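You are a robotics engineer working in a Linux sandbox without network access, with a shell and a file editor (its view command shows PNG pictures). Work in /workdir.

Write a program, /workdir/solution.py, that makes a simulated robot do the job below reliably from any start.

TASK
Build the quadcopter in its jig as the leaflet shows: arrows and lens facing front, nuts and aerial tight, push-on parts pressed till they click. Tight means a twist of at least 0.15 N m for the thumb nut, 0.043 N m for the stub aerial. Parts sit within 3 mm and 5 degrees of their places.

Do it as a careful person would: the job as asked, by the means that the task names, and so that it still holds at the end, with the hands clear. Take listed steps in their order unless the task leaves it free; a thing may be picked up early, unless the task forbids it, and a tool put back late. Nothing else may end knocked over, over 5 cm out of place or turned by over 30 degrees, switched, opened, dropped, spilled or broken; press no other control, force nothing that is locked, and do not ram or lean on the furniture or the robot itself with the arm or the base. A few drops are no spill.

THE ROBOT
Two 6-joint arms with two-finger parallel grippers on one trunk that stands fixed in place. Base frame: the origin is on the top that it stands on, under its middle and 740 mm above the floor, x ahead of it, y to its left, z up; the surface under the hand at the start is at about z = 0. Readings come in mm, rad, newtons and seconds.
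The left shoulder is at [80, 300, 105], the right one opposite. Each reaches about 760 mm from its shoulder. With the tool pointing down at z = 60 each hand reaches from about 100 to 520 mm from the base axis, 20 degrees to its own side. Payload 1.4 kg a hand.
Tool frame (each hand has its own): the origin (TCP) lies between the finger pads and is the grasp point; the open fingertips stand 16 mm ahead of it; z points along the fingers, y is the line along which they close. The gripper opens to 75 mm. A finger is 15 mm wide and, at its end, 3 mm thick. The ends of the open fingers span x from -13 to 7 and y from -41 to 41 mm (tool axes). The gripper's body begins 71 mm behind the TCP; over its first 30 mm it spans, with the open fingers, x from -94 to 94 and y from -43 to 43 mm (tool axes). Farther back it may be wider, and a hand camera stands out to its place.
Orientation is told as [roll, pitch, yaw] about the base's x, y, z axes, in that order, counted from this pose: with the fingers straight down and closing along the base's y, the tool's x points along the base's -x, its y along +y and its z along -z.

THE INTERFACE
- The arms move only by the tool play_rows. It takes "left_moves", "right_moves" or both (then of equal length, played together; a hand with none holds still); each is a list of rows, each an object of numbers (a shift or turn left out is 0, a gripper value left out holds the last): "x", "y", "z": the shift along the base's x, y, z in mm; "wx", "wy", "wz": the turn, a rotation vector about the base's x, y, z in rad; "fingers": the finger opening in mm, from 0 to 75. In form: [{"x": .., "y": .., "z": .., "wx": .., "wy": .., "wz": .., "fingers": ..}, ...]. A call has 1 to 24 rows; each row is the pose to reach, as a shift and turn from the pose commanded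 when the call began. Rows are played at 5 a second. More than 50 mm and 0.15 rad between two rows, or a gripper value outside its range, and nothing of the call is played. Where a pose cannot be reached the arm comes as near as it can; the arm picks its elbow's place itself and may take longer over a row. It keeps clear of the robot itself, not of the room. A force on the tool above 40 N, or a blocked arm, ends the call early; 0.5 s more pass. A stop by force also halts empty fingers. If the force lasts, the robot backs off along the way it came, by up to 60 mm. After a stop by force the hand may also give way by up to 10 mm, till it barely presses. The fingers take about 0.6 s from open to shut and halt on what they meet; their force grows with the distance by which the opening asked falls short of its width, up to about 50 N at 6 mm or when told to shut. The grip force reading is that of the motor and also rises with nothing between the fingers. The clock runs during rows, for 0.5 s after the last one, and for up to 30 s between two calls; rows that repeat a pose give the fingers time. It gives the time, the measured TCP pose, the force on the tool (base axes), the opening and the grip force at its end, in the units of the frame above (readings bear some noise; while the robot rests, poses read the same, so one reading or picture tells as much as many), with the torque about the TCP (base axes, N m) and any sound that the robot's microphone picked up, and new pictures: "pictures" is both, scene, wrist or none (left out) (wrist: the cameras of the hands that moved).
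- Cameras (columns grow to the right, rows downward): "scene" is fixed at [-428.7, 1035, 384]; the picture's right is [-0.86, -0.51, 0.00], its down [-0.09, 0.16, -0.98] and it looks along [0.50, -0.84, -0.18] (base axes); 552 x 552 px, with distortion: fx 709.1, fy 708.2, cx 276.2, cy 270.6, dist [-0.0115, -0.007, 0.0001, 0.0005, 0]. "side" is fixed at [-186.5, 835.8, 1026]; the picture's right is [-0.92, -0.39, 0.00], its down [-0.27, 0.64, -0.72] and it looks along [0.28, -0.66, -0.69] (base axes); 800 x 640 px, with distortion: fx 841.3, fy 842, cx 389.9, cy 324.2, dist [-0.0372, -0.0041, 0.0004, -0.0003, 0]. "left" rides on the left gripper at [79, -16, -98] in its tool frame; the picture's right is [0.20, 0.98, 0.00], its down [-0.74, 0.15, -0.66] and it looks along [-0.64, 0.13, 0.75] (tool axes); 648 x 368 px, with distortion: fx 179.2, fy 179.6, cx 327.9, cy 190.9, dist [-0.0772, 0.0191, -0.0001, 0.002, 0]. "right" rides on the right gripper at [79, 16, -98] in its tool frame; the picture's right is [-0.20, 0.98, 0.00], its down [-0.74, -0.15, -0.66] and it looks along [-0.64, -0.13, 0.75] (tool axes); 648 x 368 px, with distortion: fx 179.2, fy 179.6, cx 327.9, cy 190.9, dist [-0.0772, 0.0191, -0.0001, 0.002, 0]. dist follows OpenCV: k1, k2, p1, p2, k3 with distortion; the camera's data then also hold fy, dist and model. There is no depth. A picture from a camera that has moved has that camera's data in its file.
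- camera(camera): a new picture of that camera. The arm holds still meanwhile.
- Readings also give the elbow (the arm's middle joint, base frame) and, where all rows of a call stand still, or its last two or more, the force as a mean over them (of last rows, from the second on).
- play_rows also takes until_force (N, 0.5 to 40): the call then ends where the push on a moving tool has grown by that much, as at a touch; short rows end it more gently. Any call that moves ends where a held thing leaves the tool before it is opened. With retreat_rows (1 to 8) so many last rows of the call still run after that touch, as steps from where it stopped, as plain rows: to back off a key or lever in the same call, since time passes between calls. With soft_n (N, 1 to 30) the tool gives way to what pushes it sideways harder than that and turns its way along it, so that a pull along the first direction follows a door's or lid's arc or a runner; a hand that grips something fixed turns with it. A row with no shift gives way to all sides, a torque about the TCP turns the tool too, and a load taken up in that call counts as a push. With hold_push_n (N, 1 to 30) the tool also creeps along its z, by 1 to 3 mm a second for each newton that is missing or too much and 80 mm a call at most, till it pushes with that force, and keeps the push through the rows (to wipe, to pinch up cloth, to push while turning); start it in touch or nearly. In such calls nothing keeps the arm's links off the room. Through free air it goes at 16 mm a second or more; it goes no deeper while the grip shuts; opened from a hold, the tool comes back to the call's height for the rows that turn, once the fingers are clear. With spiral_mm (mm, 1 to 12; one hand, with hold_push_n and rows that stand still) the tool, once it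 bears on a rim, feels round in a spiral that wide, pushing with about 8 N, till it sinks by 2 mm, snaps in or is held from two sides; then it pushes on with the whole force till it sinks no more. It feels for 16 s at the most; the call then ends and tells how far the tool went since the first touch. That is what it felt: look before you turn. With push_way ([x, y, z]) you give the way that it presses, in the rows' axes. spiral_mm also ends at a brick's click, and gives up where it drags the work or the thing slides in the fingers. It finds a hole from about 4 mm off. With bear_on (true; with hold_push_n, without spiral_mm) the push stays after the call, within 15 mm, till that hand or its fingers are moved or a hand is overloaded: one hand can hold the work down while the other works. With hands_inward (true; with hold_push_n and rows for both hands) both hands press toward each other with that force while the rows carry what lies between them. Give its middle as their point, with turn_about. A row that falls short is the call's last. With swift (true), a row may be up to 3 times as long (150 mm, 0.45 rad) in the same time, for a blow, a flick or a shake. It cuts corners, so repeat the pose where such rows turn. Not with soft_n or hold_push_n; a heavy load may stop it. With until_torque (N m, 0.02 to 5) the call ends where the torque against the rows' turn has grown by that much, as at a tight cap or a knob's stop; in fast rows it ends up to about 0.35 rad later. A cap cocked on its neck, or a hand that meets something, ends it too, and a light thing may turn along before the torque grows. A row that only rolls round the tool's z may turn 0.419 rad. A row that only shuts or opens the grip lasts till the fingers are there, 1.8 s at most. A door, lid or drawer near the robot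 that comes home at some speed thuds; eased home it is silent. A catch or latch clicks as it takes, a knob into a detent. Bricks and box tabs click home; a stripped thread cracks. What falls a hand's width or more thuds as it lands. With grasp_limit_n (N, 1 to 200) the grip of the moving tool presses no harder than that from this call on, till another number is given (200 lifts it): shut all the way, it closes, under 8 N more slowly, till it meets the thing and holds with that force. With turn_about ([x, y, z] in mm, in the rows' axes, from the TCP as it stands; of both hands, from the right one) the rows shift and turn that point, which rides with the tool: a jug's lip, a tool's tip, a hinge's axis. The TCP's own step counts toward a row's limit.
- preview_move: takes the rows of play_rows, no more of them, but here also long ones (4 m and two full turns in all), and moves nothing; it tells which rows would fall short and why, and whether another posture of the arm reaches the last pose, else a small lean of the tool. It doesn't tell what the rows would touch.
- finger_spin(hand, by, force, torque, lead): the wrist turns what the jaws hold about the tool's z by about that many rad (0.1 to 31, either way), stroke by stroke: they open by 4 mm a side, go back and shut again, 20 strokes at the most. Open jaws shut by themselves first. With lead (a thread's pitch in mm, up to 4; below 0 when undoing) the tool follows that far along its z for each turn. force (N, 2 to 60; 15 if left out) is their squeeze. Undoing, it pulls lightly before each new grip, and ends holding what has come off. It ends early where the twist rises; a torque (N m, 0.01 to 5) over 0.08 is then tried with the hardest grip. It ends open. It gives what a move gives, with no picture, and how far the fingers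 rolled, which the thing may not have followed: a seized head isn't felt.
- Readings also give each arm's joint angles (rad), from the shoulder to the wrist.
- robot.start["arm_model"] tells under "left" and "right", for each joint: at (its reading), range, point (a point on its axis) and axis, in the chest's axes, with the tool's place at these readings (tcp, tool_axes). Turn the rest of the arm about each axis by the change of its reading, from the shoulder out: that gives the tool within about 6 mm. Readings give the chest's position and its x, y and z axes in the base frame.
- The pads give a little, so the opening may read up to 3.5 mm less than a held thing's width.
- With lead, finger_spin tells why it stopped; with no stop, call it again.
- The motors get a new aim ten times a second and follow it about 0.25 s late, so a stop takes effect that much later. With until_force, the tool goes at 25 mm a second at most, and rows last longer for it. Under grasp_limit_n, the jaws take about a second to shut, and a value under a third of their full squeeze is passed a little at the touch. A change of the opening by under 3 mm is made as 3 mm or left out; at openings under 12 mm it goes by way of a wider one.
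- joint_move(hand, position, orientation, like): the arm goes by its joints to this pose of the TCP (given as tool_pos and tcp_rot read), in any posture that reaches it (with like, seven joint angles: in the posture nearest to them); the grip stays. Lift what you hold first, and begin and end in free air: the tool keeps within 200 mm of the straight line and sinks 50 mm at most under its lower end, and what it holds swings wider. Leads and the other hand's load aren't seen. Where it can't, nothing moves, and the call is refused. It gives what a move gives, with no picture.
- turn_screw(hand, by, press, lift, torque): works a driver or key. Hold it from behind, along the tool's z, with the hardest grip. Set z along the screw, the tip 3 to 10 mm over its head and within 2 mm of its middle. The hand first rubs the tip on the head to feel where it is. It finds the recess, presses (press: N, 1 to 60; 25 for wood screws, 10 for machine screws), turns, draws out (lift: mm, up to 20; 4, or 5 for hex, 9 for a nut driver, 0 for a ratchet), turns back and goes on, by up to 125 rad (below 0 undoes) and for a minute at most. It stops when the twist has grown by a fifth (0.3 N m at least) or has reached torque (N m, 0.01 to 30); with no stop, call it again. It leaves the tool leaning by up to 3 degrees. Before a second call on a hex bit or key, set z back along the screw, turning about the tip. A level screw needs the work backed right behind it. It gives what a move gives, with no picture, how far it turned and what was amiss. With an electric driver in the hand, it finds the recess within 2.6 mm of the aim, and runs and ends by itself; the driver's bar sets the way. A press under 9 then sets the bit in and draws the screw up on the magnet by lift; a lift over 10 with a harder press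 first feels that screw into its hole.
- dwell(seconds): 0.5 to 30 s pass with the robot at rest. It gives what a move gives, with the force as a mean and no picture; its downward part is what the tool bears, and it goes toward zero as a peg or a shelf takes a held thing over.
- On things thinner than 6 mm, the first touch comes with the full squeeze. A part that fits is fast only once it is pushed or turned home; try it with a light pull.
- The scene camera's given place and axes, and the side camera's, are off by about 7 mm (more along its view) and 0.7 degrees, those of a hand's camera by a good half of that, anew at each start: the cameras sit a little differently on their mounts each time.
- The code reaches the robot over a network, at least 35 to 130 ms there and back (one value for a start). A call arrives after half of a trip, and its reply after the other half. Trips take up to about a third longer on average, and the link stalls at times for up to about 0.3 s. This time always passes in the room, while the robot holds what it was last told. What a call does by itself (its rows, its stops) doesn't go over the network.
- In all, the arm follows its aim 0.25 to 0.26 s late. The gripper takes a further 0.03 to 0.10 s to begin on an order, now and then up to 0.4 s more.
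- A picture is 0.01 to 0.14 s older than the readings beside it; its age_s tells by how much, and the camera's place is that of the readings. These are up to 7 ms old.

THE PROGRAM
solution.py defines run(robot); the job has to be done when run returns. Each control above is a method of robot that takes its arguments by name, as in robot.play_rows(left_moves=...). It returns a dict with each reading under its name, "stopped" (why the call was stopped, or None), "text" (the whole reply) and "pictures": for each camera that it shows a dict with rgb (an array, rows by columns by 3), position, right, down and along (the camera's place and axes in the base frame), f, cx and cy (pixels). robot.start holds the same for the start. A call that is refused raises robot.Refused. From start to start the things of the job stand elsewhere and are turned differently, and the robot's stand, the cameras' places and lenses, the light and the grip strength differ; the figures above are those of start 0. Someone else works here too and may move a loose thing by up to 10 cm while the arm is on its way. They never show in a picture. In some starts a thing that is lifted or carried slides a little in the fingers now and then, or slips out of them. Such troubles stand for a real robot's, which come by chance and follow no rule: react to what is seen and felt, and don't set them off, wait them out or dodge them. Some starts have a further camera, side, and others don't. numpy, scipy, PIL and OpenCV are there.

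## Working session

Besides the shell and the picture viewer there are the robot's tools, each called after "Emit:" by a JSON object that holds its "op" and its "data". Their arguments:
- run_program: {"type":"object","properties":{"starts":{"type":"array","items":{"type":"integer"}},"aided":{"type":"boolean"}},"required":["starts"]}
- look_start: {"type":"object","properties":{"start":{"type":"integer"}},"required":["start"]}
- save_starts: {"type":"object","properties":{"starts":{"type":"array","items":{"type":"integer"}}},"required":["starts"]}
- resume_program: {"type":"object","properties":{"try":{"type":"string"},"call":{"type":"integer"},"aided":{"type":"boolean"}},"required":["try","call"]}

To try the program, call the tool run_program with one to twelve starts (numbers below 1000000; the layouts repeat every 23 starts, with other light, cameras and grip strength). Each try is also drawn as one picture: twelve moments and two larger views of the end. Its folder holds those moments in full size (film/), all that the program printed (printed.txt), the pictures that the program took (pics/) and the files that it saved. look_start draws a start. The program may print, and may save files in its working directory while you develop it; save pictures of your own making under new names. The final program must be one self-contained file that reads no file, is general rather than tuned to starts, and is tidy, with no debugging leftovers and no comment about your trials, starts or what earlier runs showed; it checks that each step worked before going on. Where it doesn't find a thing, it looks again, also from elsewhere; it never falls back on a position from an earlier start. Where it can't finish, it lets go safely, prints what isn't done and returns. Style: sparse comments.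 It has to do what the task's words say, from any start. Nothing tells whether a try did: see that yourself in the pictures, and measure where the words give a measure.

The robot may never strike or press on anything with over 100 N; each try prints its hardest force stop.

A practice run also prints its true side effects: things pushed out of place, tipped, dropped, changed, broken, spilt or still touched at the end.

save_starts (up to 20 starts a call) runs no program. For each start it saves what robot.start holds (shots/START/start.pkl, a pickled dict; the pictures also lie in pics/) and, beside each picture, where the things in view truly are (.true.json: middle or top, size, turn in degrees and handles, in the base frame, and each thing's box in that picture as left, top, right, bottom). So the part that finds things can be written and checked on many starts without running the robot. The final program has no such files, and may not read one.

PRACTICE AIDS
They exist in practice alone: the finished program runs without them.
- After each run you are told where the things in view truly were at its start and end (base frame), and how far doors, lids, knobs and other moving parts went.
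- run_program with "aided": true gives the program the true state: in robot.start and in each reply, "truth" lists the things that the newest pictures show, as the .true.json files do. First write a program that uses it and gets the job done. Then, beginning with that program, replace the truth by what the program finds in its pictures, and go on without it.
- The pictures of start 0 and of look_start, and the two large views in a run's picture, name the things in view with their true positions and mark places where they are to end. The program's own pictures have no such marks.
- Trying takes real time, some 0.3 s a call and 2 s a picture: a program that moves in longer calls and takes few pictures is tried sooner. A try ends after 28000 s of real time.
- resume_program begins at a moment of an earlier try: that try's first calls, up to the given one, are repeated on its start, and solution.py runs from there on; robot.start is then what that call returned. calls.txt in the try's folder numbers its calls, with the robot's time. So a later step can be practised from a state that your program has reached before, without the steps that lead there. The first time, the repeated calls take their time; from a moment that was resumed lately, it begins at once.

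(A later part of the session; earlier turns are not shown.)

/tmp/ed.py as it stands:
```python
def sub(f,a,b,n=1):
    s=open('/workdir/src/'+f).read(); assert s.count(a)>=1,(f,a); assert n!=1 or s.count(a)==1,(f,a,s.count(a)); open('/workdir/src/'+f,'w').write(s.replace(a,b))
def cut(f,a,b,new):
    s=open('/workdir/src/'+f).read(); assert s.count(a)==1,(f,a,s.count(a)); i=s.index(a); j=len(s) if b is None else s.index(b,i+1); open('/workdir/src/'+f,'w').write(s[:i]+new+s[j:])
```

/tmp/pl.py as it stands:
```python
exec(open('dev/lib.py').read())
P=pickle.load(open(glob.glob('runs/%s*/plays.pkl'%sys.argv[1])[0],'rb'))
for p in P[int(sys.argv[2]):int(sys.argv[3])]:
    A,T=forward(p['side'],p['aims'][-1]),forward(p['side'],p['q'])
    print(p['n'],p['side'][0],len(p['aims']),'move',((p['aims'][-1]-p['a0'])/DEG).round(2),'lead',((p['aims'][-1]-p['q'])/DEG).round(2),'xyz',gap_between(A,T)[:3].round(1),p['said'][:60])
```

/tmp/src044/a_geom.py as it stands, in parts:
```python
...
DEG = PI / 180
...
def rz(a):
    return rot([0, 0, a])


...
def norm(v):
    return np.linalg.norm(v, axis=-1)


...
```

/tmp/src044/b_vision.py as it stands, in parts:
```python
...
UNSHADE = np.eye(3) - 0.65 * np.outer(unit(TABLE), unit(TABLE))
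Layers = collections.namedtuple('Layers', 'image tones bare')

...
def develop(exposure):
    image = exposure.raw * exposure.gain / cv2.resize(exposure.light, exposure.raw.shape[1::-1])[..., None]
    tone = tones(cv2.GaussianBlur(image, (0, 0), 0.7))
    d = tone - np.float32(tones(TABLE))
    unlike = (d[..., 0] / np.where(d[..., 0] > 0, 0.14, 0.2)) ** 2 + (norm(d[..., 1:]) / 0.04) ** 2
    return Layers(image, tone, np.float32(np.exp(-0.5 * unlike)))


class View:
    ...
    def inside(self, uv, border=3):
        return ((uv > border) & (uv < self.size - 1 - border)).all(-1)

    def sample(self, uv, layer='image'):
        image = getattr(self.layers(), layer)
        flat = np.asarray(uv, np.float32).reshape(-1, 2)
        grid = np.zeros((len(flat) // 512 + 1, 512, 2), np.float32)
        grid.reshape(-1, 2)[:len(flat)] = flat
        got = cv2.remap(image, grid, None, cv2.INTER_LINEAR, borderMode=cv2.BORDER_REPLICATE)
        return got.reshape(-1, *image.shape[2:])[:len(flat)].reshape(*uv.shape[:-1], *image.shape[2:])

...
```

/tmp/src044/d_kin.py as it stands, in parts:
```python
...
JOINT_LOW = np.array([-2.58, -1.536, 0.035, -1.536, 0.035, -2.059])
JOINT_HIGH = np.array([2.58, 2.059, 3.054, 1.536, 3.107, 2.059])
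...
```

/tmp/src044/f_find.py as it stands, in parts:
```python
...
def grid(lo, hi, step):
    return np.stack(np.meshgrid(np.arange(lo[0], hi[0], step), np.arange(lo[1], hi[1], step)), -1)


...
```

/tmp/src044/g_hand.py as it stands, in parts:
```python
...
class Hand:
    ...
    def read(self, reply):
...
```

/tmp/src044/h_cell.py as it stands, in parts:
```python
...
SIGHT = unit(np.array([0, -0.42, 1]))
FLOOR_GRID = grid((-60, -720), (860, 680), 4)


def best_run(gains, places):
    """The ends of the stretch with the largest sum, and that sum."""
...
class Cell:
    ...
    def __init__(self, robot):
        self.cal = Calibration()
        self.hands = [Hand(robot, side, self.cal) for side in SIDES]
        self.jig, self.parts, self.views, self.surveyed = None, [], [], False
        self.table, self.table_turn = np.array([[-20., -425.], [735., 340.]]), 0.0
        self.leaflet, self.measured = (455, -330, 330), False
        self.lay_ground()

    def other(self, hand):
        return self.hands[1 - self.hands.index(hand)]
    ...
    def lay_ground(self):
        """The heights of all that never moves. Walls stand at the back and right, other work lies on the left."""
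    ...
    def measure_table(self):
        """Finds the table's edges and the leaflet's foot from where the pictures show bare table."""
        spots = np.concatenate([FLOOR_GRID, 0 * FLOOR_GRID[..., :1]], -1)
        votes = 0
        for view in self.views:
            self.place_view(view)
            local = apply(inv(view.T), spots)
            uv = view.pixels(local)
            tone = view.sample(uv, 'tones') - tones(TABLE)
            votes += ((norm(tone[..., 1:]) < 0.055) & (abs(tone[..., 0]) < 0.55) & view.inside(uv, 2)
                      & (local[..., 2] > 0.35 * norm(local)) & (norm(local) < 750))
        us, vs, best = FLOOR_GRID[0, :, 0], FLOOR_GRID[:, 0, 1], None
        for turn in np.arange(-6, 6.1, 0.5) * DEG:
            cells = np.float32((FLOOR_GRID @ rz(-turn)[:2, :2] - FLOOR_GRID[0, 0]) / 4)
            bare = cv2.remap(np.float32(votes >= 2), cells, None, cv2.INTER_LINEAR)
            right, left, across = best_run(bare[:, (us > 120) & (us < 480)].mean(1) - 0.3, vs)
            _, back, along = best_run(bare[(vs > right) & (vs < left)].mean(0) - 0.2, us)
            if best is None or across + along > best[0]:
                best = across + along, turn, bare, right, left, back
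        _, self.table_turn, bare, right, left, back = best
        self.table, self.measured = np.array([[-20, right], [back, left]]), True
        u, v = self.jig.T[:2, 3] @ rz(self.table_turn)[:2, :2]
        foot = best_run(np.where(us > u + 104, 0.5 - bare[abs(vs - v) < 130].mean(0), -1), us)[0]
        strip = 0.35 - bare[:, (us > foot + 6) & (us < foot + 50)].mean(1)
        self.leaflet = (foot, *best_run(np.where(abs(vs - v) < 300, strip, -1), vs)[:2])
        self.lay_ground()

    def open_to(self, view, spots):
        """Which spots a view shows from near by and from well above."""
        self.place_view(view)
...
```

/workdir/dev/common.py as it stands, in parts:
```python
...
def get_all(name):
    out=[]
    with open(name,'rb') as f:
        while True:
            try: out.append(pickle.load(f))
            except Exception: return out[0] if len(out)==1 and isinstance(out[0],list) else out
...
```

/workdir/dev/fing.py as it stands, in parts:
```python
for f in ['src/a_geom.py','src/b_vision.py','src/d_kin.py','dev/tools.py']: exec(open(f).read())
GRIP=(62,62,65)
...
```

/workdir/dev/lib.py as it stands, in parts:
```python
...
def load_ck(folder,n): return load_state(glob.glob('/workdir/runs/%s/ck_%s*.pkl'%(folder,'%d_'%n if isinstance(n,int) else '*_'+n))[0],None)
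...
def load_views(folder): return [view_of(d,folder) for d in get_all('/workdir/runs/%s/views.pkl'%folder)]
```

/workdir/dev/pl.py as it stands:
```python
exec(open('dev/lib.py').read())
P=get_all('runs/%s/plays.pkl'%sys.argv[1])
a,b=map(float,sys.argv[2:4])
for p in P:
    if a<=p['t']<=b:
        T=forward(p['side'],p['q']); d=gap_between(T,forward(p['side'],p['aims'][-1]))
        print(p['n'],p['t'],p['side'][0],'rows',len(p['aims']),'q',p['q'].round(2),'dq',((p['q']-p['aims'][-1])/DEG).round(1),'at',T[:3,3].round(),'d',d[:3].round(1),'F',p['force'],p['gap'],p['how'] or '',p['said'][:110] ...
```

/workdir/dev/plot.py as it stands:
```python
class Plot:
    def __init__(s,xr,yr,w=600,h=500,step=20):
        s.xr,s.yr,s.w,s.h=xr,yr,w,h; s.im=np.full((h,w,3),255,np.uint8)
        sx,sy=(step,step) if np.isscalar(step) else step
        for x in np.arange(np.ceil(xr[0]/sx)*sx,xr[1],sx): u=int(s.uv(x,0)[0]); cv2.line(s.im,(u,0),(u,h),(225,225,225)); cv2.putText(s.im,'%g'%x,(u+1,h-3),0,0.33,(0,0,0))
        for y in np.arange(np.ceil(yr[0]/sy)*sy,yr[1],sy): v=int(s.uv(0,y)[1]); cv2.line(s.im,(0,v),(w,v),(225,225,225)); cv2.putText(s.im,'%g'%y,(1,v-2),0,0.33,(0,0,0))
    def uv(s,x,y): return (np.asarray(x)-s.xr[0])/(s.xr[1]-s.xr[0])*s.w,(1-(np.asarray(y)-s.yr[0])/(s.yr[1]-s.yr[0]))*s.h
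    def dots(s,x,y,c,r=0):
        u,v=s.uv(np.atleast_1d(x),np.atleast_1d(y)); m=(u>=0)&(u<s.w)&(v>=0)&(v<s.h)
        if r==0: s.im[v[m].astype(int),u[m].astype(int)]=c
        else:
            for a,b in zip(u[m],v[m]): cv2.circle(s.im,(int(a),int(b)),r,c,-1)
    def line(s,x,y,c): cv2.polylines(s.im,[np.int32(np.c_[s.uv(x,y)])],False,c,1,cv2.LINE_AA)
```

View /workdir/pics/a.png

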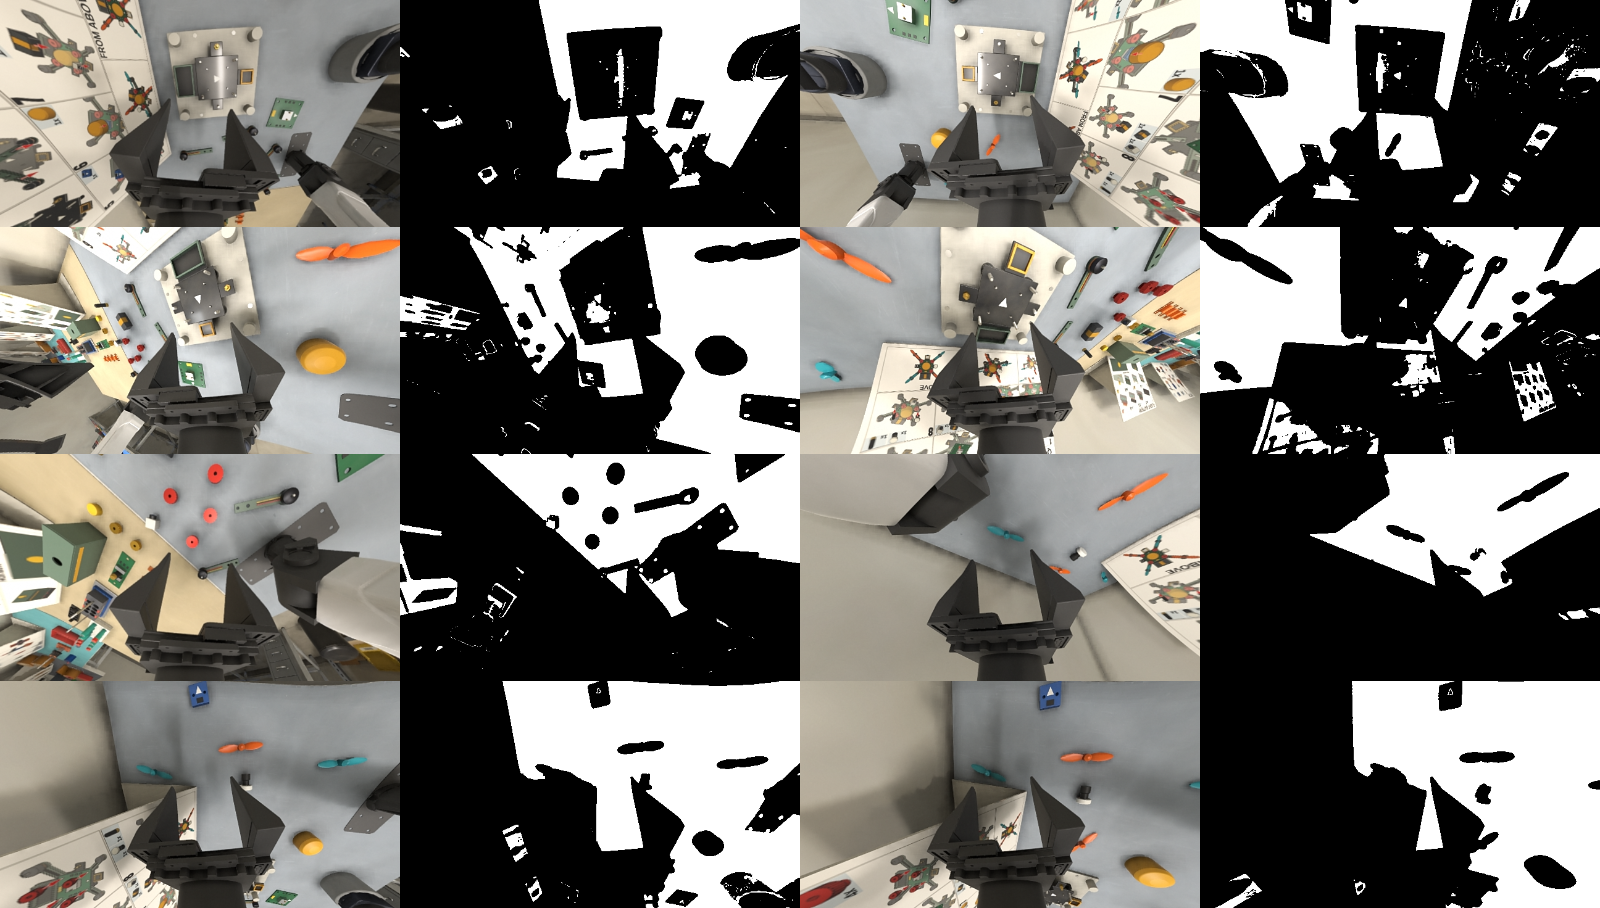

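```bash
cd /workdir && cat /tmp/ed.py; cat > /tmp/e1.py <<'E'
exec(open('/tmp/ed.py').read())
sub('b_vision.py',"'image tones bare')","'image tones bare burnt')")
sub('b_vision.py',"np.float32(np.exp(-0.5 * unlike)))","np.float32(np.exp(-0.5 * unlike)), np.uint8(exposure.raw.min(-1) > 235))")
sub('h_cell.py',"""& view.inside(uv, 2)
                      & (local[..., 2] > 0.35 * norm(local)) & (norm(local) < 750))""","""& view.inside(uv, 2)
                      & (view.sample(uv, 'burnt') == 0) & (local[..., 2] > 0.35 * norm(local)) & (norm(local) < 750))""")
cut('h_cell.py',"        self.table, self.measured = np.array([[-20, right]","        self.lay_ground()\n\n    def open_to","""        u, v = self.jig.T[:2, 3] @ rz(self.table_turn)[:2, :2]
        foot = best_run(np.where(us > u + 104, 0.5 - bare[abs(vs - v) < 130].mean(0), -1), us)[0]
        foot = min(foot, u + LEAFLET_BEHIND_JIG)
        strip = 0.35 - bare[:, (us > foot + 6) & (us < foot + 50)].mean(1)
        low, high, _ = best_run(np.where(abs(vs - v) < 300, strip, -1), vs)
        self.leaflet = foot, min(low, high - LEAFLET_WIDTH), max(high, low + LEAFLET_WIDTH)
        self.table, self.measured = np.array([[-20, right], [min(back, foot + LEAFLET_DEPTH), left]]), True
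""")
sub('h_cell.py',"FLOOR_GRID = grid((-60, -720), (860, 680), 4)\n","FLOOR_GRID = grid((-60, -720), (860, 680), 4)\nLEAFLET_BEHIND_JIG, LEAFLET_DEPTH, LEAFLET_WIDTH = 152, 230, 420\n")
E
python /tmp/e1.py; sed -n '/def measure_table/,/def open_to/p' src/h_cell.py | tail -16
cat > /tmp/v88c.py <<'E'
exec(open('dev/lib.py').read())
for f in sorted(glob.glob('runs/04[04]_start*/ck_*_s0.pkl')):
    run=f.split('/')[1]
    try: c=load_ck(run,'s0'); V=load_views(run)
    except Exception as e: print(run,e); continue
    old=(c.table.ravel()[1:].tolist(),np.array(c.leaflet).tolist()); out=[]
    for n in (16,len(V)):
        c.views=V[:n]; c.measure_table(); out.append((c.table.ravel()[1:].round().tolist(),np.round(c.leaflet).tolist(),c.table_turn/DEG))
    print(run,old,*out,flush=True)
E
python /tmp/v88c.py
```

```text
def sub(f,a,b,n=1):
    s=open('/workdir/src/'+f).read(); assert s.count(a)>=1,(f,a); assert n!=1 or s.count(a)==1,(f,a,s.count(a)); open('/workdir/src/'+f,'w').write(s.replace(a,b))
def cut(f,a,b,new):
    s=open('/workdir/src/'+f).read(); assert s.count(a)==1,(f,a,s.count(a)); i=s.index(a); j=len(s) if b is None else s.index(b,i+1); open('/workdir/src/'+f,'w').write(s[:i]+new+s[j:])
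            bare = cv2.remap(np.float32(votes >= 2), cells, None, cv2.INTER_LINEAR)
            right, left, across = best_run(bare[:, (us > 120) & (us < 480)].mean(1) - 0.3, vs)
            _, back, along = best_run(bare[(vs > right) & (vs < left)].mean(0) - 0.2, us)
            if best is None or across + along > best[0]:
                best = across + along, turn, bare, right, left, back
        _, self.table_turn, bare, right, left, back = best
        u, v = self.jig.T[:2, 3] @ rz(self.table_turn)[:2, :2]
        foot = best_run(np.where(us > u + 104, 0.5 - bare[abs(vs - v) < 130].mean(0), -1), us)[0]
        foot = min(foot, u + LEAFLET_BEHIND_JIG)
        strip = 0.35 - bare[:, (us > foot + 6) & (us < foot + 50)].mean(1)
        low, high, _ = best_run(np.where(abs(vs - v) < 300, strip, -1), vs)
        self.leaflet = foot, min(low, high - LEAFLET_WIDTH), max(high, low + LEAFLET_WIDTH)
        self.table, self.measured = np.array([[-20, right], [min(back, foot + LEAFLET_DEPTH), left]]), True
        self.lay_ground()

    def open_to(self, view, spots):
040_start12 ([-486, 722, 474], [518, -190, 234]) ([-482, 722, 466], [518, -202, 234], np.float64(0.0)) ([-486, 722, 470], [518, -190, 234], np.float64(0.0))
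040_start17 ([-594, 734, 366], [514, -330, 98]) ([-590, 730, 362], [514, -338, 98], np.float64(0.0)) ([-590, 734, 366], [514, -322, 102], np.float64(-0.5))
040_start18 ([-586, 730, 374], [502, -302, 122]) ([-582, 726, 370], [502, -310, 122], np.float64(0.0)) ([-586, 730, 374], [502, -302, 122], np.float64(0.0))
040_start20 ([-586, 734, 374], [526, -290, 134]) ([-578, 726, 370], [526, -294, 134], np.float64(0.0)) ([-582, 734, 370], [526, -290, 134], np.float64(0.0))
040_start21 ([-486, 746, 474], [518, -142, 282]) ([-478, 742, 470], [514, -150, 282], np.float64(0.0)) ([-486, 742, 470], [514, -142, 282], np.float64(0.0))
040_start22 ([-586, 718, 370], [514, -294, 130]) ([-586, 718, 370], [514, -294, 134], np.float64(0.0)) ([-586, 718, 370], [514, -294, 130], np.float64(0.0))
040_start69 ([-586, 730, 370], [526, -290, 134]) ([-586, 726, 370], [522, -290, 138], np.float64(0.0)) ([-586, 730, 370], [522, -290, 134], np.float64(0.0))
040_start70 ([-438, 722, 522], [502, -170, 254]) ([-434, 718, 518], [502, -170, 258], np.float64(-0.5)) ([-438, 722, 522], [502, -170, 250], np.float64(0.0))
040_start72 ([-482, 674, 470], [470, -190, 234]) ([-482, 670, 470], [470, -202, 238], np.float64(0.0)) ([-482, 674, 470], [470, -190, 234], np.float64(0.0))
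040_start77 ([-538, 762, 422], [518, -242, 182]) ([-534, 722, 418], [518, -242, 190], np.float64(0.0)) ([-538, 726, 418], [518, -242, 178], np.float64(0.0))
040_start8 ([-538, 726, 422], [518, -242, 182]) ([-534, 722, 418], [518, -254, 190], np.float64(0.0)) ([-534, 722, 422], [518, -242, 182], np.float64(0.0))
040_start80 ([-590, 742, 370], [522, -286, 138]) ([-590, 738, 366], [522, -286, 142], np.float64(0.0)) ([-590, 742, 366], [522, -282, 138], np.float64(0.0))
044_start101 ([-434, 730, 522], [518, -126, 302]) ([-434, 726, 518], [518, -134, 310], np.float64(0.0)) ([-434, 734, 522], [518, -122, 302], np.float64(0.0))
044_start81 ([-486, 722, 474], [518, -194, 234]) ([-482, 718, 466], [518, -194, 238], np.float64(0.0)) ([-486, 722, 470], [518, -190, 234], np.float64(0.0))
044_start82 ([-586, 730, 374], [514, -270, 154]) ([-582, 726, 370], [514, -270, 158], np.float64(0.0)) ([-586, 726, 374], [514, -270, 150], np.float64(0.0))
044_start83 ([-482, 738, 474], [518, -238, 190]) ([-482, 730, 470], [514, -242, 190], np.float64(0.0)) ([-482, 734, 474], [514, -238, 186], np.float64(0.0))
044_start84 ([-486, 726, 474], [510, -194, 230]) ([-482, 722, 470], [510, -198, 230], np.float64(0.0)) ([-482, 726, 470], [510, -194, 230], np.float64(0.0))
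044_start85 ([-430, 730, 526], [522, -134, 290]) ([-430, 726, 518], [522, -138, 298], np.float64(0.0)) ([-430, 726, 526], [522, -134, 290], np.float64(0.0))
044_start86 ([-594, 734, 366], [514, -330, 98]) ([-586, 730, 366], [514, -342, 102], np.float64(-0.5)) ([-590, 734, 366], [514, -326, 98], np.float64(0.0))
044_start87 ([-586, 730, 374], [506, -302, 122]) ([-582, 726, 370], [502, -302, 122], np.float64(0.0)) ([-586, 730, 370], [502, -306, 114], np.float64(0.5))
044_start88 ([-482, 786, 474], [698, -278, 34]) ([-478, 690, 474], [486, -190, 250], np.float64(0.0)) ([-482, 694, 474], [494.0, -182.0, 282.0], np.float64(0.0))
044_start89 ([-586, 738, 370], [526, -290, 134]) ([-582, 734, 370], [526, -294, 138], np.float64(0.0)) ([-586, 734, 370], [526, -286, 134], np.float64(0.0))
044_start90 ([-486, 746, 474], [518, -142, 282]) ([-482, 742, 466], [514, -142, 282], np.float64(0.0)) ([-486, 742, 470], [514, -142, 282], np.float64(0.0))
044_start91 ([-586, 718, 370], [510, -294, 130]) ([-586, 714, 366], [510, -298, 134], np.float64(0.0)) ([-586, 718, 370], [510, -294, 130], np.float64(0.0))
```

```bash
cd /workdir && for s in 82 86 85; do echo "--- $s"; awk '/^## step 5/,/^## step 6/' runs/044_start$s/log.txt | grep -v '^ stroke\|^held\|^measured\|^lowered\|^lined\|^hover\|^closed' | cut -c1-230; done
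```

```text
--- 82
## step 5 call 267 t 502 cpu 54 rss 267
== thumb nut [353. 368.] left last cost 5.9 pen 0.0 tilt 18/18 t 501.6
goal [410.3 -42.1  37.8]
jig #46 sup 0.62 ext 1041 [-0.2  0.1  1.  -0.1  0.1  0. ] [-0.3 -0.3  0.  -0.  -0.   0.1]
jig #48 sup 0.61 ext 1133 [-0.3 -0.4  0.3 -0.1  0.2  0. ] [-0.3 -0.2  0.  -0.  -0.   0.1]
fitted #50 sup 0.89 ext 175 match 0.38 shown 1.00 [-0.  -0.   0.3  0.1  0.   0.7]
askew [4.  4.7 0.2 3.5] [np.float64(4.0), np.float64(4.6), np.float64(0.2), np.float64(-3.5)]
jig #51 sup 0.61 ext 1079 [-0.5 -0.5  0.8 -0.   0.1  0.1] [ 0.  -0.   0.  -0.   0.  -0.7]
jig #52 sup 0.76 ext 241 [ 0.2 -0.1  0.  -0.   0.1  0. ] [-0.7  0.9  0.  -0.  -0.   0.6]
blocked [ 0.1 -0.  13.   0.2 -0.3 -0.3] gap 31.9 F [3.  1.  5.4] 
Trying again: the right hand has met something.
jig #53 sup 0.62 ext 1010 [-0.7 -0.4  0.9 -0.   0.1  0.1] [ 0.  -0.  -0.  -0.   0.   0.6]
askew [4.3 5.  2.4 3. ] [np.float64(4.3), np.float64(5.0), np.float64(2.4), np.float64(-3.0)]
jig #54 sup 0.62 ext 1122 [-0.6 -0.6  0.7 -0.1  0.1  0. ] [ 0.1 -0.   0.  -0.  -0.  -0.7]
jig #55 sup 0.73 ext 227 [ 0.3 -0.3 -0.3 -0.1  0.   0. ] [-0.5  0.7  0.  -0.  -0.   0.1]
blocked [ 0.1  0.7 12.4  0.4 -0.5  0.2] gap 31.9 F [2.6 0.6 8.2] 
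Trying again: the right hand has met something.
jig #56 sup 0.59 ext 974 [-0.3 -0.2  0.7  0.   0.1  0. ] [ 0.1 -0.1  0.  -0.   0.   0.5]
askew [4.4 5.1 4.7 2.7] [np.float64(4.3), np.float64(5.1), np.float64(4.7), np.float64(-2.7)]
jig #57 sup 0.61 ext 1094 [-0.3 -0.3  0.8 -0.   0.1  0.1] [ 0.  -0.   0.  -0.   0.  -0.6]
jig #58 sup 0.76 ext 232 [ 0.4 -0.4 -0.1 -0.   0.1  0. ] [-0.7  0.9 -0.  -0.  -0.  -0.1]
 straightened [ 0.7  0.9  0.3  0.2 -0.1  0.1] gap 22.1 F [-2.9 -1.6  0.3]
jig #59 sup 0.85 ext 160 [-0.1  0.5 -0.4 -0.1  0.3  0. ] [-1.  -1.2  0.   0.  -0.  -0.8]
blocked [-0.5  1.1 10.6  0.4 -0.4  0.2] gap 32.2 F [1.1 0.4 4.2] 
Trying again: the right hand has met something.
jig #60 sup 0.58 ext 1019 [-0.2 -0.5  0.7 -0.   0.1  0.1] [-0.  -0.   0.  -0.  -0.  -0.5]
askew [2.5 4.6 4.1 1.5] [np.float64(2.5), np.float64(4.6), np.float64(4.1), np.float64(-1.5)]
jig #61 sup 0.61 ext 1398 [-0.6 -0.8  0.4 -0.  -0.  -0.1] [ 0.   0.1 -0.   0.   0.  -0.6]
Trying again: the left arm was held up on its way.
jig #62 sup 0.63 ext 1440 [-0.4 -0.4  0.2  0.   0.  -0. ] [ 0.1  0.  -0.  -0.   0.   0.7]
## step 6 call 535 t 991 cpu 67 rss 267
--- 86
## step 5 call 285 t 530 cpu 61 rss 269
== thumb nut [369. 212.] left last cost 6.8 pen 0.0 tilt 18/18 t 530.2
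goal [413.9 -51.3  37.8]
jig #50 sup 0.61 ext 1677 [ 0.3 -0.6  0.7  0.1  0.1 -0. ] [-0.4 -0.3 -0.  -0.  -0.   0.1]
jig #52 sup 0.60 ext 1676 [-0.1 -0.7  0.6  0.1  0.1  0. ] [-0.4 -0.2 -0.  -0.  -0.   0.2]
fitted #54 sup 0.88 ext 183 match 0.56 shown 1.00 [-0.3  0.1  0.6  0.  -0.1  0.8]
askew [0.2 4.1 1.  1.5] [np.float64(-0.0), np.float64(4.1), np.float64(-1.0), np.float64(-1.4)]
jig #55 sup 0.62 ext 1097 [ 0.1 -0.7  0.9 -0.1  0.3  0.1] [-0.1 -0.   0.  -0.  -0.  -0.6]
jig #56 sup 0.38 ext 255 [-0.1  0.7 -0.  -0.1  0.2 -0.1] [ 0.7  0.7 -0.  -0.   0.   0.1]
blocked [-1.1 -0.2 11.2  0.1 -0.3  0.3] gap 32.0 F [-1.6 -1.3  3.4] 
Trying again: the right hand has met something.
jig #57 sup 0.61 ext 1040 [-0.2 -0.5  1.  -0.   0.2  0.1] [-0.  -0.  -0.  -0.   0.   0.6]
askew [0.2 4.4 1.4 1.5] [np.float64(-0.1), np.float64(4.4), np.float64(1.4), np.float64(-1.3)]
jig #58 sup 0.60 ext 1113 [-0.3 -0.8  0.9 -0.2  0.3  0. ] [-0.  -0.   0.  -0.  -0.  -0.5]
jig #59 sup 0.38 ext 263 [-0.2  0.6 -0.4 -0.1  0.3 -0.1] [ 0.5  0.7 -0.  -0.   0.   0. ]
blocked [-0.7  0.8 11.   0.2 -0.1  0.2] gap 32.0 F [-0.7 -1.4  3. ] 
Trying again: the right hand has met something.
jig #60 sup 0.60 ext 1087 [ 0.2 -0.3  1.  -0.1  0.3  0.1] [ 0.  -0.   0.  -0.  -0.   0.6]
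askew [0.2 4.6 3.7 1.4] [np.float64(-0.1), np.float64(4.6), np.float64(3.7), np.float64(-1.3)]
jig #61 sup 0.61 ext 1092 [ 0.1 -0.4  1.  -0.1  0.2  0.1] [-0.  -0.1  0.  -0.  -0.  -0.6]
jig #62 sup 0.35 ext 255 [ 0.1  0.2 -0.1 -0.1  0.2 -0.1] [ 0.6  0.7 -0.  -0.   0.  -0.1]
blocked [-0.3 -0.3 11.4  0.2 -0.5 -0. ] gap 32.0 F [ 1.2 -0.1  5.7] 
Trying again: the right hand has met something.
jig #63 sup 0.62 ext 1053 [ 0.  -0.6  1.  -0.1  0.2  0.1] [ 0.  -0.1  0.  -0.  -0.   0.7]
askew [0.2 4.9 4.9 1.3] [np.float64(-0.0), np.float64(4.8), np.float64(4.9), np.float64(-1.1)]
jig #64 sup 0.61 ext 1100 [-0.1 -0.7  0.9 -0.1  0.2  0.2] [-0.   0.   0.  -0.  -0.  -0.6]
jig #65 sup 0.40 ext 272 [ 0.2  0.5 -0.1 -0.   0.3 -0.1] [ 0.4  0.5 -0.  -0.   0.   0. ]
blocked [-0.8  0.3 11.3  0.2 -0.3  0. ] gap 32.0 F [-0.8 -0.4  3.9] 
Trying again: the right hand has met something.
jig #66 sup 0.59 ext 1081 [-0.1 -0.5  1.1 -0.   0.2  0.1] [ 0.  -0.1 -0.  -0.   0.   0.6]
## step 6 call 548 t 1029 cpu 74 rss 269
--- 85
## step 5 call 221 t 424 cpu 54 rss 262
== thumb nut [260. 328.] left last cost 2.6 pen 0.0 tilt 0/0 t 424.4
goal [409.  110.4  37.8]
jig #37 sup 0.54 ext 1850 [-0.   0.4  0.6 -0.1  0.1  0.1] [-0.4 -0.3  0.   0.   0.  -0.2]
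jig #39 sup 0.55 ext 1946 [ 0.   0.8  0.6 -0.1  0.1  0.1] [-0.4 -0.4  0.   0.   0.  -0.2]
fitted #41 sup 0.78 ext 178 match 0.13 shown 1.00 [ 0.2  0.1 -0.1  0.1  0.   0.7]
askew [3.  4.6 0.4 0.7] [np.float64(3.0), np.float64(4.6), np.float64(0.1), np.float64(0.5)]
jig #42 sup 0.54 ext 1783 [-0.1  0.4  0.9 -0.1  0.1  0.1] [ 0.1 -0.2  0.   0.  -0.  -0.8]
jig #43 sup 0.82 ext 165 [-0.4 -0.8  0.4  0.   0.1  0.1] [-1.5  0.9 -0.  -0.  -0.   1.3]
 straightened [-0.5 -0.1 -0.3  0.   0.  -0. ] gap 22.2 F [ 1.4  0.4 -0.2]
jig #44 sup 0.73 ext 362 [-0.7  0.8 -0.2  0.1  0.2 -0. ] [ 0.  -0.6  0.   0.  -0.  -0.1]
 straightened [-0.3  0.3 -0.8  0.  -0.   0. ] gap 22.2 F [ 1.  -1.1  1.1]
jig #45 sup 0.55 ext 1745 [-0.3  0.4  0.3 -0.1  0.1  0.1] [ 0.2 -0.2  0.   0.  -0.  -0.6]
askew [3.1 0.7 1.8 1.7] [np.float64(3.1), np.float64(0.1), np.float64(1.8), np.float64(1.7)]
jig #46 sup 0.55 ext 1821 [-0.4  0.4  0.5 -0.2  0.1  0. ] [ 0.  -0.3  0.   0.   0.  -0.7]
jig #47 sup 0.81 ext 166 [-0.2 -0.8  0.3  0.1  0.2  0.1] [-1.5  0.8 -0.  -0.  -0.   1.3]
 straightened [-0.8  1.2 -0.9  0.2  0.1  0. ] gap 22.2 F [-0.9 -0.4  0.4]
jig #48 sup 0.34 ext 250 [ 0.7  1.7 -0.7  0.   0.  -0. ] [ 1.2 -0.5  0.   0.   0.   0.4]
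 straightened [-0.8  0.3 -0.3  0.1  0.2 -0.2] gap 22.2 F [-1.1  0.7 -0.1]
jig #49 sup 0.60 ext 232 [ 0.2 -0.8 -0.4 -0.1 -0.1 -0.1] [ 0.2 -0.9  0.   0.  -0.   0.4]
 straightened [-0.3  0.1 -0.2  0.   0.2 -0.3] gap 22.2 F [ 0.  -0.4 -1.4]
jig #50 sup 0.54 ext 1777 [-0.5  0.2  0.7 -0.2  0.   0.1] [ 0.  -0.4  0.   0.   0.  -0.4]
askew [3.  1.6 1.  0.6] [np.float64(3.0), np.float64(1.6), np.float64(1.0), np.float64(0.2)]
jig #51 sup 0.55 ext 1815 [-0.2  0.3  0.6 -0.1  0.   0.1] [ 0.1 -0.3  0.  -0.   0.  -0.8]
jig #52 sup 0.83 ext 229 [-0.4 -0.6  0.2  0.1  0.2  0. ] [-1.4  1.  -0.  -0.  -0.   1. ]
blocked [ 0.1 -2.2 11.6 -0.9 -0.3 -0. ] gap 31.9 F [4.6 0.5 5.9] 
Trying again: the left hand has met something.
jig #53 sup 0.54 ext 1790 [-0.2  0.6  0.6 -0.1  0.1  0. ] [ 0.1 -0.3  0.   0.  -0.   0.4]
askew [3.4 1.7 3.2 0.8] [np.float64(3.4), np.float64(1.7), np.float64(3.1), np.float64(0.5)]
jig #54 sup 0.55 ext 1808 [-0.5  0.4  0.9 -0.1  0.1  0.1] [ 0.  -0.3  0.   0.   0.  -0.8]
jig #55 sup 0.82 ext 162 [-0.5 -0.7  0.2  0.1  0.1  0.1] [-1.2  0.7 -0.  -0.  -0.   0.3]
 straightened [-1.   0.4 -0.8  0.2  0.1 -0. ] gap 22.2 F [0.  0.2 1.2]
jig #56 sup 0.72 ext 340 [-0.7  1.  -0.4  0.1  0.2  0. ] [ 0.4 -0.4  0.   0.  -0.   0.4]
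 straightened [ 1.1 -0.7  2.5 -0.3 -0.3 -0.2] gap 22.2 F [ 1.9 -1.   4.2]
jig #57 sup 0.57 ext 240 [ 1.   1.9 -0.4  0.1 -0.   0.1] [-0.1  0.8  0.  -0.  -0.   0.2]
 straightened [ 0.5  0.5  0.3 -0.1  0.   0.2] gap 22.2 F [ 0.6 -0.6 -0.1]
jig #58 sup 0.54 ext 1770 [-0.5  0.2  0.7 -0.1  0.1  0.1] [ 0.1 -0.2  0.   0.   0.  -0.6]
## step 6 call 540 t 943 cpu 67 rss 262
```

```bash
cd /workdir && grep -n 'held up' runs/044_start*/log.txt | cut -c1-330; grep -n -B8 -A10 'no free way' runs/044_start101/log.txt | cut -c1-180; grep -H askew runs/044_start*/log.txt | sed 's/np.float64//g; s/[()]//g; s/runs.044_//; s/.log.txt:askew//' | awk '{print $1, $6,$7,$8,$9,$10}'
```

```text
runs/044_start82/log.txt:168:held up  [-0.78  0.88  0.57  1.49  1.32 -1.42] [-0.78  0.88  0.64  1.45  1.32 -1.42] gap 39.4 F [-0.8  1.4 -0.1]
runs/044_start82/log.txt:169:Trying again: the left arm was held up on its way.
runs/044_start88/log.txt:1:held up stops so far: 1, the hardest at 40 N | stopped in row 4 (right hand): the force on the tool passed its limit at 40 N (the readings are from after the stop); the commanded pose is now the measured one [ 0.48  0.69  1.06  1.07  1.88 -1.72] [ 0.48  0.94  0.68  1.16  1.84 -1.74] gap 75.0 F [-3.9 -2
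runs/044_start91/log.txt:1:held up  [-0.2   0.88  0.58  1.28  1.94 -1.57] [-0.2   0.88  0.58  1.39  1.95 -1.56] gap 75.0 F [-3.9 -0.5 -2.9]
227-lined up [ 0.4  0.1  8.   0.2  0.  -0.1]
228-lowered [0.67 0.09 0.86 0.01 0.   0.  ] gap 31.0 F [-0.2  0.2  2.6]  TRUE [[386.0, 70.0, 55.0], -92.0, 1]
229- push 8 sunk 1.0 [-1.6 -0.4 -2.1 -0.   0.4 -0.1] gap 31.0 F [-0.2  1.1  7.4]  TRUE [[385.0, 70.0, 55.0], -92.0, 1]
230- push 13 sunk 1.9 [-2.3 -0.4 -3.7 -0.2  0.8 -0. ] gap 31.0 F [ 1.1  1.8 13.7]  TRUE [[385.0, 70.0, 55.0], -92.0, 1]
231- push 17 sunk 3.2 [-3.1 -0.8 -5.6 -0.3  1.  -0.1] gap 31.0 F [ 1.2  1.9 18. ] heard: snap TRUE [[385.0, 70.0, 54.0], -92.0, 1]
232-fitted #84 sup 0.67 ext 345 match 0.25 shown 1.00 [-0.2  0.5  0.5  0.   0.1 -0.1]
233-## step 10 call 570 t 1224 cpu 75 rss 271
234-== dome cover [ 163. -321.] right via cost 12.5 pen 0.0 tilt 36/36 t 1224.4
235:Trying again: the right arm has no free way.
236-== dome cover [ 161. -324.] right via cost 18.5 pen 0.0 tilt 36/36 t 1233.0
237:Trying again: the right arm has no free way.
238-== dome cover [ 161. -324.] right via cost 7.7 pen 2.1 tilt 14/14 t 1238.6
239-hover #85 sup 0.74 ext 217 match 0.59 shown 1.00 [-0.1  0.1  0.   0.  -0.   1.8] gap 66.0 F [ 1.  -0.1  0.2]
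240-closed #86 sup 0.33 ext 242 match 0.55 shown 1.00 [ 0.3 -0.3  0.   0.  -0.  -0.1] gap 56.8 F [ 0.2 -0.2  2.4] [-0.6 -0.1 -0.6  0.1 -0.1  0.1]
241-held #87 sup 0.34 ext 242 match 0.55 shown 1.00 [ 0.   0.   0.1  0.  -0.  -0. ] [0.61 0.61] slid 0.0
242-held #88 sup 0.15 ext 242 match 0.40 shown 1.00 [ 0.1  0.  -0.  -0.   0.   0. ] [0.35 0.31 0.28 0.29 0.24 0.26] slid 0.0
243-down [-0.3 -0.1  2.8  0.2  0.1  0.2] gap 55.8 F [-1.4  0.2  5.6]
244-left #89 sup 0.62 ext 217 match 0.31 shown 1.00 [-0.7 -4.2 -0.   0.   0.  -0.2]
245-== dome cover [169.  20.] left last cost 0.8 pen 0.0 tilt 9/9 t 1275.0
246-hover #90 sup 0.89 ext 229 match 0.65 shown 1.00 [ 1.4 -0.7 -0.  -0.   0.   1.4] gap 68.8 F [ 0.5 -0.1  0. ]
247-closed #91 sup 0.74 ext 230 match 0.61 shown 1.00 [ 0.6 -0.4 -0.  -0.   0.  -0.2] gap 53.5 F [ 0.4 -1.3  1.5] [-0.7  0.3  0.5  0.  -0.1 -0.2]
start101 [0.1, -0.5, -2.8, -3.9] 
start101 ] [0.0, -0.5, 0.4, 0.3]
start81 [2.0, 0.3, -2.4, -3.3] 
start81 [1.6, 0.4, 0.8, -0.2] 
start82 [4.0, 4.6, 0.2, -3.5] 
start82 ] [4.3, 5.0, 2.4, -3.0]
start82 [4.3, 5.1, 4.7, -2.7] 
start82 [2.5, 4.6, 4.1, -1.5] 
start83 [2.8, -0.5, -2.7, -2.4] 
start83 [1.9, 0.7, 2.0, 0.5] 
start84 [1.4, 1.8, -0.8, -3.4] 
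start84 [1.3, 0.4, 0.6, 0.1] 
start85 [3.0, 4.6, 0.1, 0.5] 
start85 [3.1, 0.1, 1.8, 1.7] 
start85 [3.0, 1.6, 1.0, 0.2] 
start85 [3.4, 1.7, 3.1, 0.5] 
start86 [-0.0, 4.1, -1.0, -1.4] 
start86 [-0.1, 4.4, 1.4, -1.3] 
start86 [-0.1, 4.6, 3.7, -1.3] 
start86 [-0.0, 4.8, 4.9, -1.1] 
start87 ] [1.4, 4.6, 1.2, -3.9]
start87 [1.4, 1.7, 2.2, 0.7] 
start87 [1.3, 0.9, 1.7, 1.5] 
start88 [2.7, 4.6, -0.6, -1.1] 
start88 [2.5, 0.5, 1.3, 2.2] 
start88 [2.3, 1.7, 2.1, -0.2] 
start88 [2.4, 1.9, 1.7, 1.6] 
start89 [1.4, 1.8, 1.7, -2.7] 
start89 ] [1.4, 1.2, 2.3, 0.6]
start89 ] [1.2, 0.5, 2.5, 1.8]
start89 [1.1, 2.0, 1.9, 1.1] 
start90 ] [-0.7, -2.3, -0.7, -3.9]
start90 [-0.9, 0.0, 1.1, 1.2] 
start91 [0.7, 4.8, 0.0, 1.3] 
start91 [0.6, 0.9, 2.4, -1.1] 
start91 [0.7, 1.5, 2.0, 1.0] 
```

```bash
cd /workdir && python dev/pl.py 044_start91 100 200 | cut -c1-200 | tail -32; cat > /tmp/h82.py <<'E'
exec(open('dev/lib.py').read())
P=get_all('runs/044_start82/plays.pkl')
for i,p in enumerate(P):
    if abs(p['q']-[-0.78,0.88,0.57,1.49,1.32,-1.42]).max()<0.012:
        for r in P[i-3:i+3]: print(r['n'],r['t'],r['a0'],r['aims'][-1],r['q'],r['force'],len(r['aims']),r['said'][:100])
        break
print(JOINT_LOW,JOINT_HIGH)
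E
python /tmp/h82.py
```

```text
47 129.6 l rows 14 q [ 0.14  0.72  0.78  1.38  1.72 -1.67] dq [ 0.2 -0.8  1.  -0.8  0.1  0.4] at [564. 304. 159.] d [-0.5  1.4  2.5] F [0.2 0.8 0.6] 75.0  
48 131.2 l rows 5 q [ 0.21  0.73  0.89  1.29  1.73 -1.61] dq [-0.1  1.2 -0.9  0.9 -0.3 -0.3] at [562. 335. 128.] d [-0.  -0.2 -6. ] F [ 1.5 -0.6  0.2] 75.0  
49 131.9 l rows 1 q [ 0.21  0.73  0.89  1.29  1.73 -1.61] dq [-0.1  0.8 -0.6  0.6 -0.2 -0.3] at [562. 335. 128.] d [ 0.1 -0.4 -4.2] F [1.1 0.6 1.1] 75.0  
50 135.5 l rows 14 q [-0.05 -0.3   2.21  1.37  1.96 -0.54] dq [-0.1  0.1 -0.1 -0.4  0.1 -0.6] at [179. 209. 120.] d [ 1.9 -1.   0. ] F [ 1.3 -0.7  1.3] 75.0  
51 136.3 l rows 1 q [-0.05 -0.3   2.21  1.37  1.96 -0.54] dq [-0.   0.2 -0.2 -0.3 -0.1 -0.5] at [180. 209. 120.] d [ 1.9 -0.3 -0.1] F [1.7 0.1 0.1] 75.0  
52 141.7 l rows 23 q [-0.16  0.84  0.76  1.35  1.23  1.52] dq [ 0.3 -0.3 -0.4  0.5  0.4 -0.2] at [572. 316. 123.] d [-1.   2.   3.7] F [ 4.7 -1.1  1.3] 75.0  
53 142.4 l rows 1 q [-0.16  0.84  0.76  1.35  1.23  1.52] dq [ 0.1 -0.1 -0.3  0.5  0.3 -0.2] at [572. 315. 123.] d [-1.3  0.8  1.7] F [ 0.4 -1.1 -0.4] 75.0  
54 147.0 l rows 19 q [-0.56 -0.21  2.14  1.36  1.96 -0.5 ] dq [ 0.1  0.2 -0.1 -0.1 -0.2  0.5] at [138. 154. 121.] d [ 1.3  0.6 -0.9] F [ 0.   0.3 -0.1] 75.0  
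55 147.8 l rows 1 q [-0.56 -0.21  2.14  1.36  1.96 -0.5 ] dq [ 0.1  0.2 -0.1 -0.1 -0.2  0.4] at [138. 154. 121.] d [ 1.5  0.4 -0.7] F [-0.5 -0.1 -0.5] 75.0  
56 151.9 l rows 17 q [ 0.02  0.88  0.71  1.08  1.92 -1.65] dq [-0.2 -1.1  1.8 -1.4  0.   0.2] at [633. 212. 140.] d [-0.5 -2.4  1.7] F [-5.5 -0.5 -2.5] 75.0  
57 153.3 l rows 4 q [ 0.02  0.88  0.71  1.08  1.92 -1.65] dq [-0.2 -1.1  1.7 -1.4  0.1  0.3] at [633. 212. 141.] d [-0.5 -2.5  2.5] F [-0.9 -0.7  0.1] 75.0  
58 154.6 l rows 4 q [ 0.02  0.86  0.83  1.    1.92 -1.65] dq [-0.1  0.   0.9 -0.3  0.1 -0. ] at [630. 214. 116.] d [-1.7 -1.4 -5. ] F [ 0.8 -0.1  0.4] 75.0  
59 155.4 l rows 1 q [ 0.02  0.86  0.83  1.    1.92 -1.65] dq [-0.1  0.1  0.4 -0.1  0.1  0.1] at [630. 214. 116.] d [-1.2 -1.7 -3.5] F [ 1.2 -0.6  0.1] 75.0  
60 159.4 l rows 17 q [ 0.   -0.25  1.79  1.36  1.57  0.  ] dq [ 0.2  0.5 -0.8  0.4  0.3 -0.1] at [273. 300. 184.] d [ 1.4 -0.1  1.6] F [1.  0.8 0.2] 75.0  
61 162.8 r rows 13 q [-0.15 -0.11  2.    1.29  1.91 -1.17] dq [ 0.1 -0.  -0.2  0.2 -0.4  0.6] at [ 261. -426.  132.] d [-0.2  1.4  0.2] F [-0.9  0.6  0.3] 75.0  
62 163.5 r rows 1 q [-0.15 -0.11  2.    1.29  1.91 -1.17] dq [ 0.1 -0.1 -0.2  0.3 -0.3  0.4] at [ 261. -426.  132.] d [-0.1  1.2  0.7] F [0.4 0.7 0.4] 75.0  
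63 166.1 r rows 9 q [-0.04  0.47  1.3   1.24  1.94 -1.61] dq [-0.3 -0.7  0.8 -0.8 -0.3 -0.2] at [ 478. -417.  138.] d [-0.7 -1.3  0.4] F [-0.3  1.   0.3] 75.0  
64 166.8 r rows 1 q [-0.04  0.48  1.3   1.24  1.94 -1.61] dq [-0.2 -0.4  0.4 -0.2 -0.3  0. ] at [ 478. -417.  138.] d [-1.3 -0.7  0.4] F [ 0.1  0.1 -0.8] 75.0  
65 169.1 r rows 7 q [-0.07  0.59  1.06  1.15  1.67 -1.92] dq [ 0.1 -0.5  0.5  0.1  0.5  0.1] at [ 564. -394.  150.] d [-2.3 -0.2  1.5] F [-0.3  0.6 -1.4] 75.0  
66 169.8 r rows 1 q [-0.07  0.59  1.06  1.15  1.67 -1.92] dq [ 0.1 -0.4  0.3  0.2  0.4  0.1] at [ 564. -394.  150.] d [-2.   0.2  1.4] F [-2.1  0.  -0.1] 75.0  
67 173.3 r rows 14 q [-0.48 -0.27  2.12  1.3   1.92 -1.25] dq [ 0.2  0.2 -0.2  0.  -0.5 -0.5] at [ 179. -470.  134.] d [ 2.2  0.8 -0.2] F [0.4 0.2 0.2] 75.0  
68 174.1 r rows 1 q [-0.48 -0.28  2.13  1.3   1.92 -1.24] dq [ 0.1  0.1 -0.1 -0.1 -0.2 -0.1] at [ 178. -471.  134.] d [ 1.2  0.2 -0.5] F [ 0.6  0.6 -0.9] 75.0  
69 177.7 r rows 14 q [-0.2   0.83  0.75  1.27  1.94 -1.56] dq [-0.   0.2  0.1  0.4 -0.2  0.7] at [ 550. -504.  135.] d [-1.7  0.6 -3. ] F [-2.4 -0.6 -1.1] 75.0  
70 178.4 r rows 1 q [-0.2   0.83  0.75  1.26  1.95 -1.56] dq [-0.  -0.2  0.2  0.1 -0.1  0.5] at [ 551. -503.  137.] d [-1.2  0.5 -0.3] F [-2.6 -0.8 -1.6] 75.0  
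71 180.0 r rows 4 q [-0.2   0.88  0.59  1.27  1.94 -1.57] dq [-0.1 -0.4  0.5 -6.7 -0.2  0.1] at [ 572. -509.  164.] d [21.3 -5.1  8.9] F [-4.3  0.  -2.5] 75.0  
72 181.4 r rows 4 q [-0.2   0.88  0.58  1.28  1.94 -1.57] dq [-0.1 -0.3  0.2 -6.6 -0.2  0.1] at [ 572. -509.  165.] d [21.4 -5.1  9.2] F [-3.9 -0.5 -2.9] 75.0  
73 182.9 r rows 5 q [-0.2   0.89  0.56  1.26  1.95 -1.57] dq [ 0.1  0.7 -1.6 -1.1  0.1  0.1] at [ 580. -510.  169.] d [ 7.5 -1.   4.1] F [ 0.2  0.8 -0.5] 75.0  
74 187.8 r rows 21 q [ 0.75 -0.27  2.14  1.25  1.18  0.76] dq [ 0.7 -1.9  1.5 -1.9 -1.1  0.7] at [ 126. -115.  128.] d [-3.9  3.6  0.1] F [1.  0.5 2.1] 75.0  
75 189.2 r rows 4 q [ 0.75 -0.27  2.14  1.25  1.18  0.76] dq [ 0.8 -2.   1.6 -2.  -1.1  0.7] at [ 126. -115.  128.] d [-4.   3.6 -0. ] F [0.6 0.2 0.3] 75.0  
76 189.9 r rows 1 q [ 0.75 -0.27  2.14  1.26  1.18  0.76] dq [ 0.4 -1.1  0.9 -1.1 -0.6  0.4] at [ 126. -115.  128.] d [-2.1  2.1 -0. ] F [ 1.7 -0.1 -0.8] 75.0  
77 193.9 r rows 16 q [-0.95 -0.35  2.19  1.15  1.94 -1.74] dq [-1.   0.2  0.6 -0.5 -0.4 -1.1] at [ 107. -539.  136.] d [-2.9 -0.6 -4. ] F [-0.8 -0.1 -0.3] 75.0  
78 194.7 r rows 1 q [-0.95 -0.35  2.19  1.15  1.94 -1.74] dq [-0.5  0.3  0.3 -0.2 -0.3 -0.6] at [ 107. -539.  136.] d [-1.2 -0.3 -2.6] F [ 0.9 -0.6  0.1] 75.0  
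512 955.4 [-0.78  0.95  0.65  1.43  1.32 -1.43] [-0.78  0.95  0.65  1.43  1.32 -1.43] [-0.78  0.95  0.66  1.42  1.32 -1.42] [ 0.8 -0.8  0.6] 3 
513 956.2 [-0.78  0.95  0.65  1.43  1.32 -1.43] [-0.78  0.97  0.58  1.49  1.32 -1.43] [-0.78  0.94  0.64  1.45  1.32 -1.42] [-1.   0.5 -0.4] 1 
514 958.1 [-0.78  0.97  0.58  1.49  1.32 -1.43] [-0.78  0.88  0.58  1.49  1.32 -1.43] [-0.78  0.88  0.58  1.48  1.32 -1.42] [-3.3  3.4 -1.5] 5 
515 959.5 [-0.78  0.88  0.58  1.49  1.32 -1.43] [-0.78  0.88  0.58  1.49  1.32 -1.43] [-0.78  0.88  0.57  1.49  1.32 -1.42] [-0.8  1.4 -0.1] 4 
516 960.6 [-0.78  0.88  0.58  1.49  1.32 -1.43] [-0.78  0.88  0.57  1.49  1.32 -1.42] [-0.78  0.89  0.56  1.49  1.32 -1.43] [ 0.2 -0.1  1.4] 3 
517 963.7 [-0.78  0.89  0.56  1.49  1.32 -1.43] [-0.76  0.78  0.89  1.13  1.55 -0.32] [-0.76  0.78  0.89  1.14  1.54 -0.33] [-1.5 -0.7  0. ] 12 
[-2.58 -1.54  0.04 -1.54  0.04 -2.06] [2.58 2.06 3.05 1.54 3.11 2.06]
```

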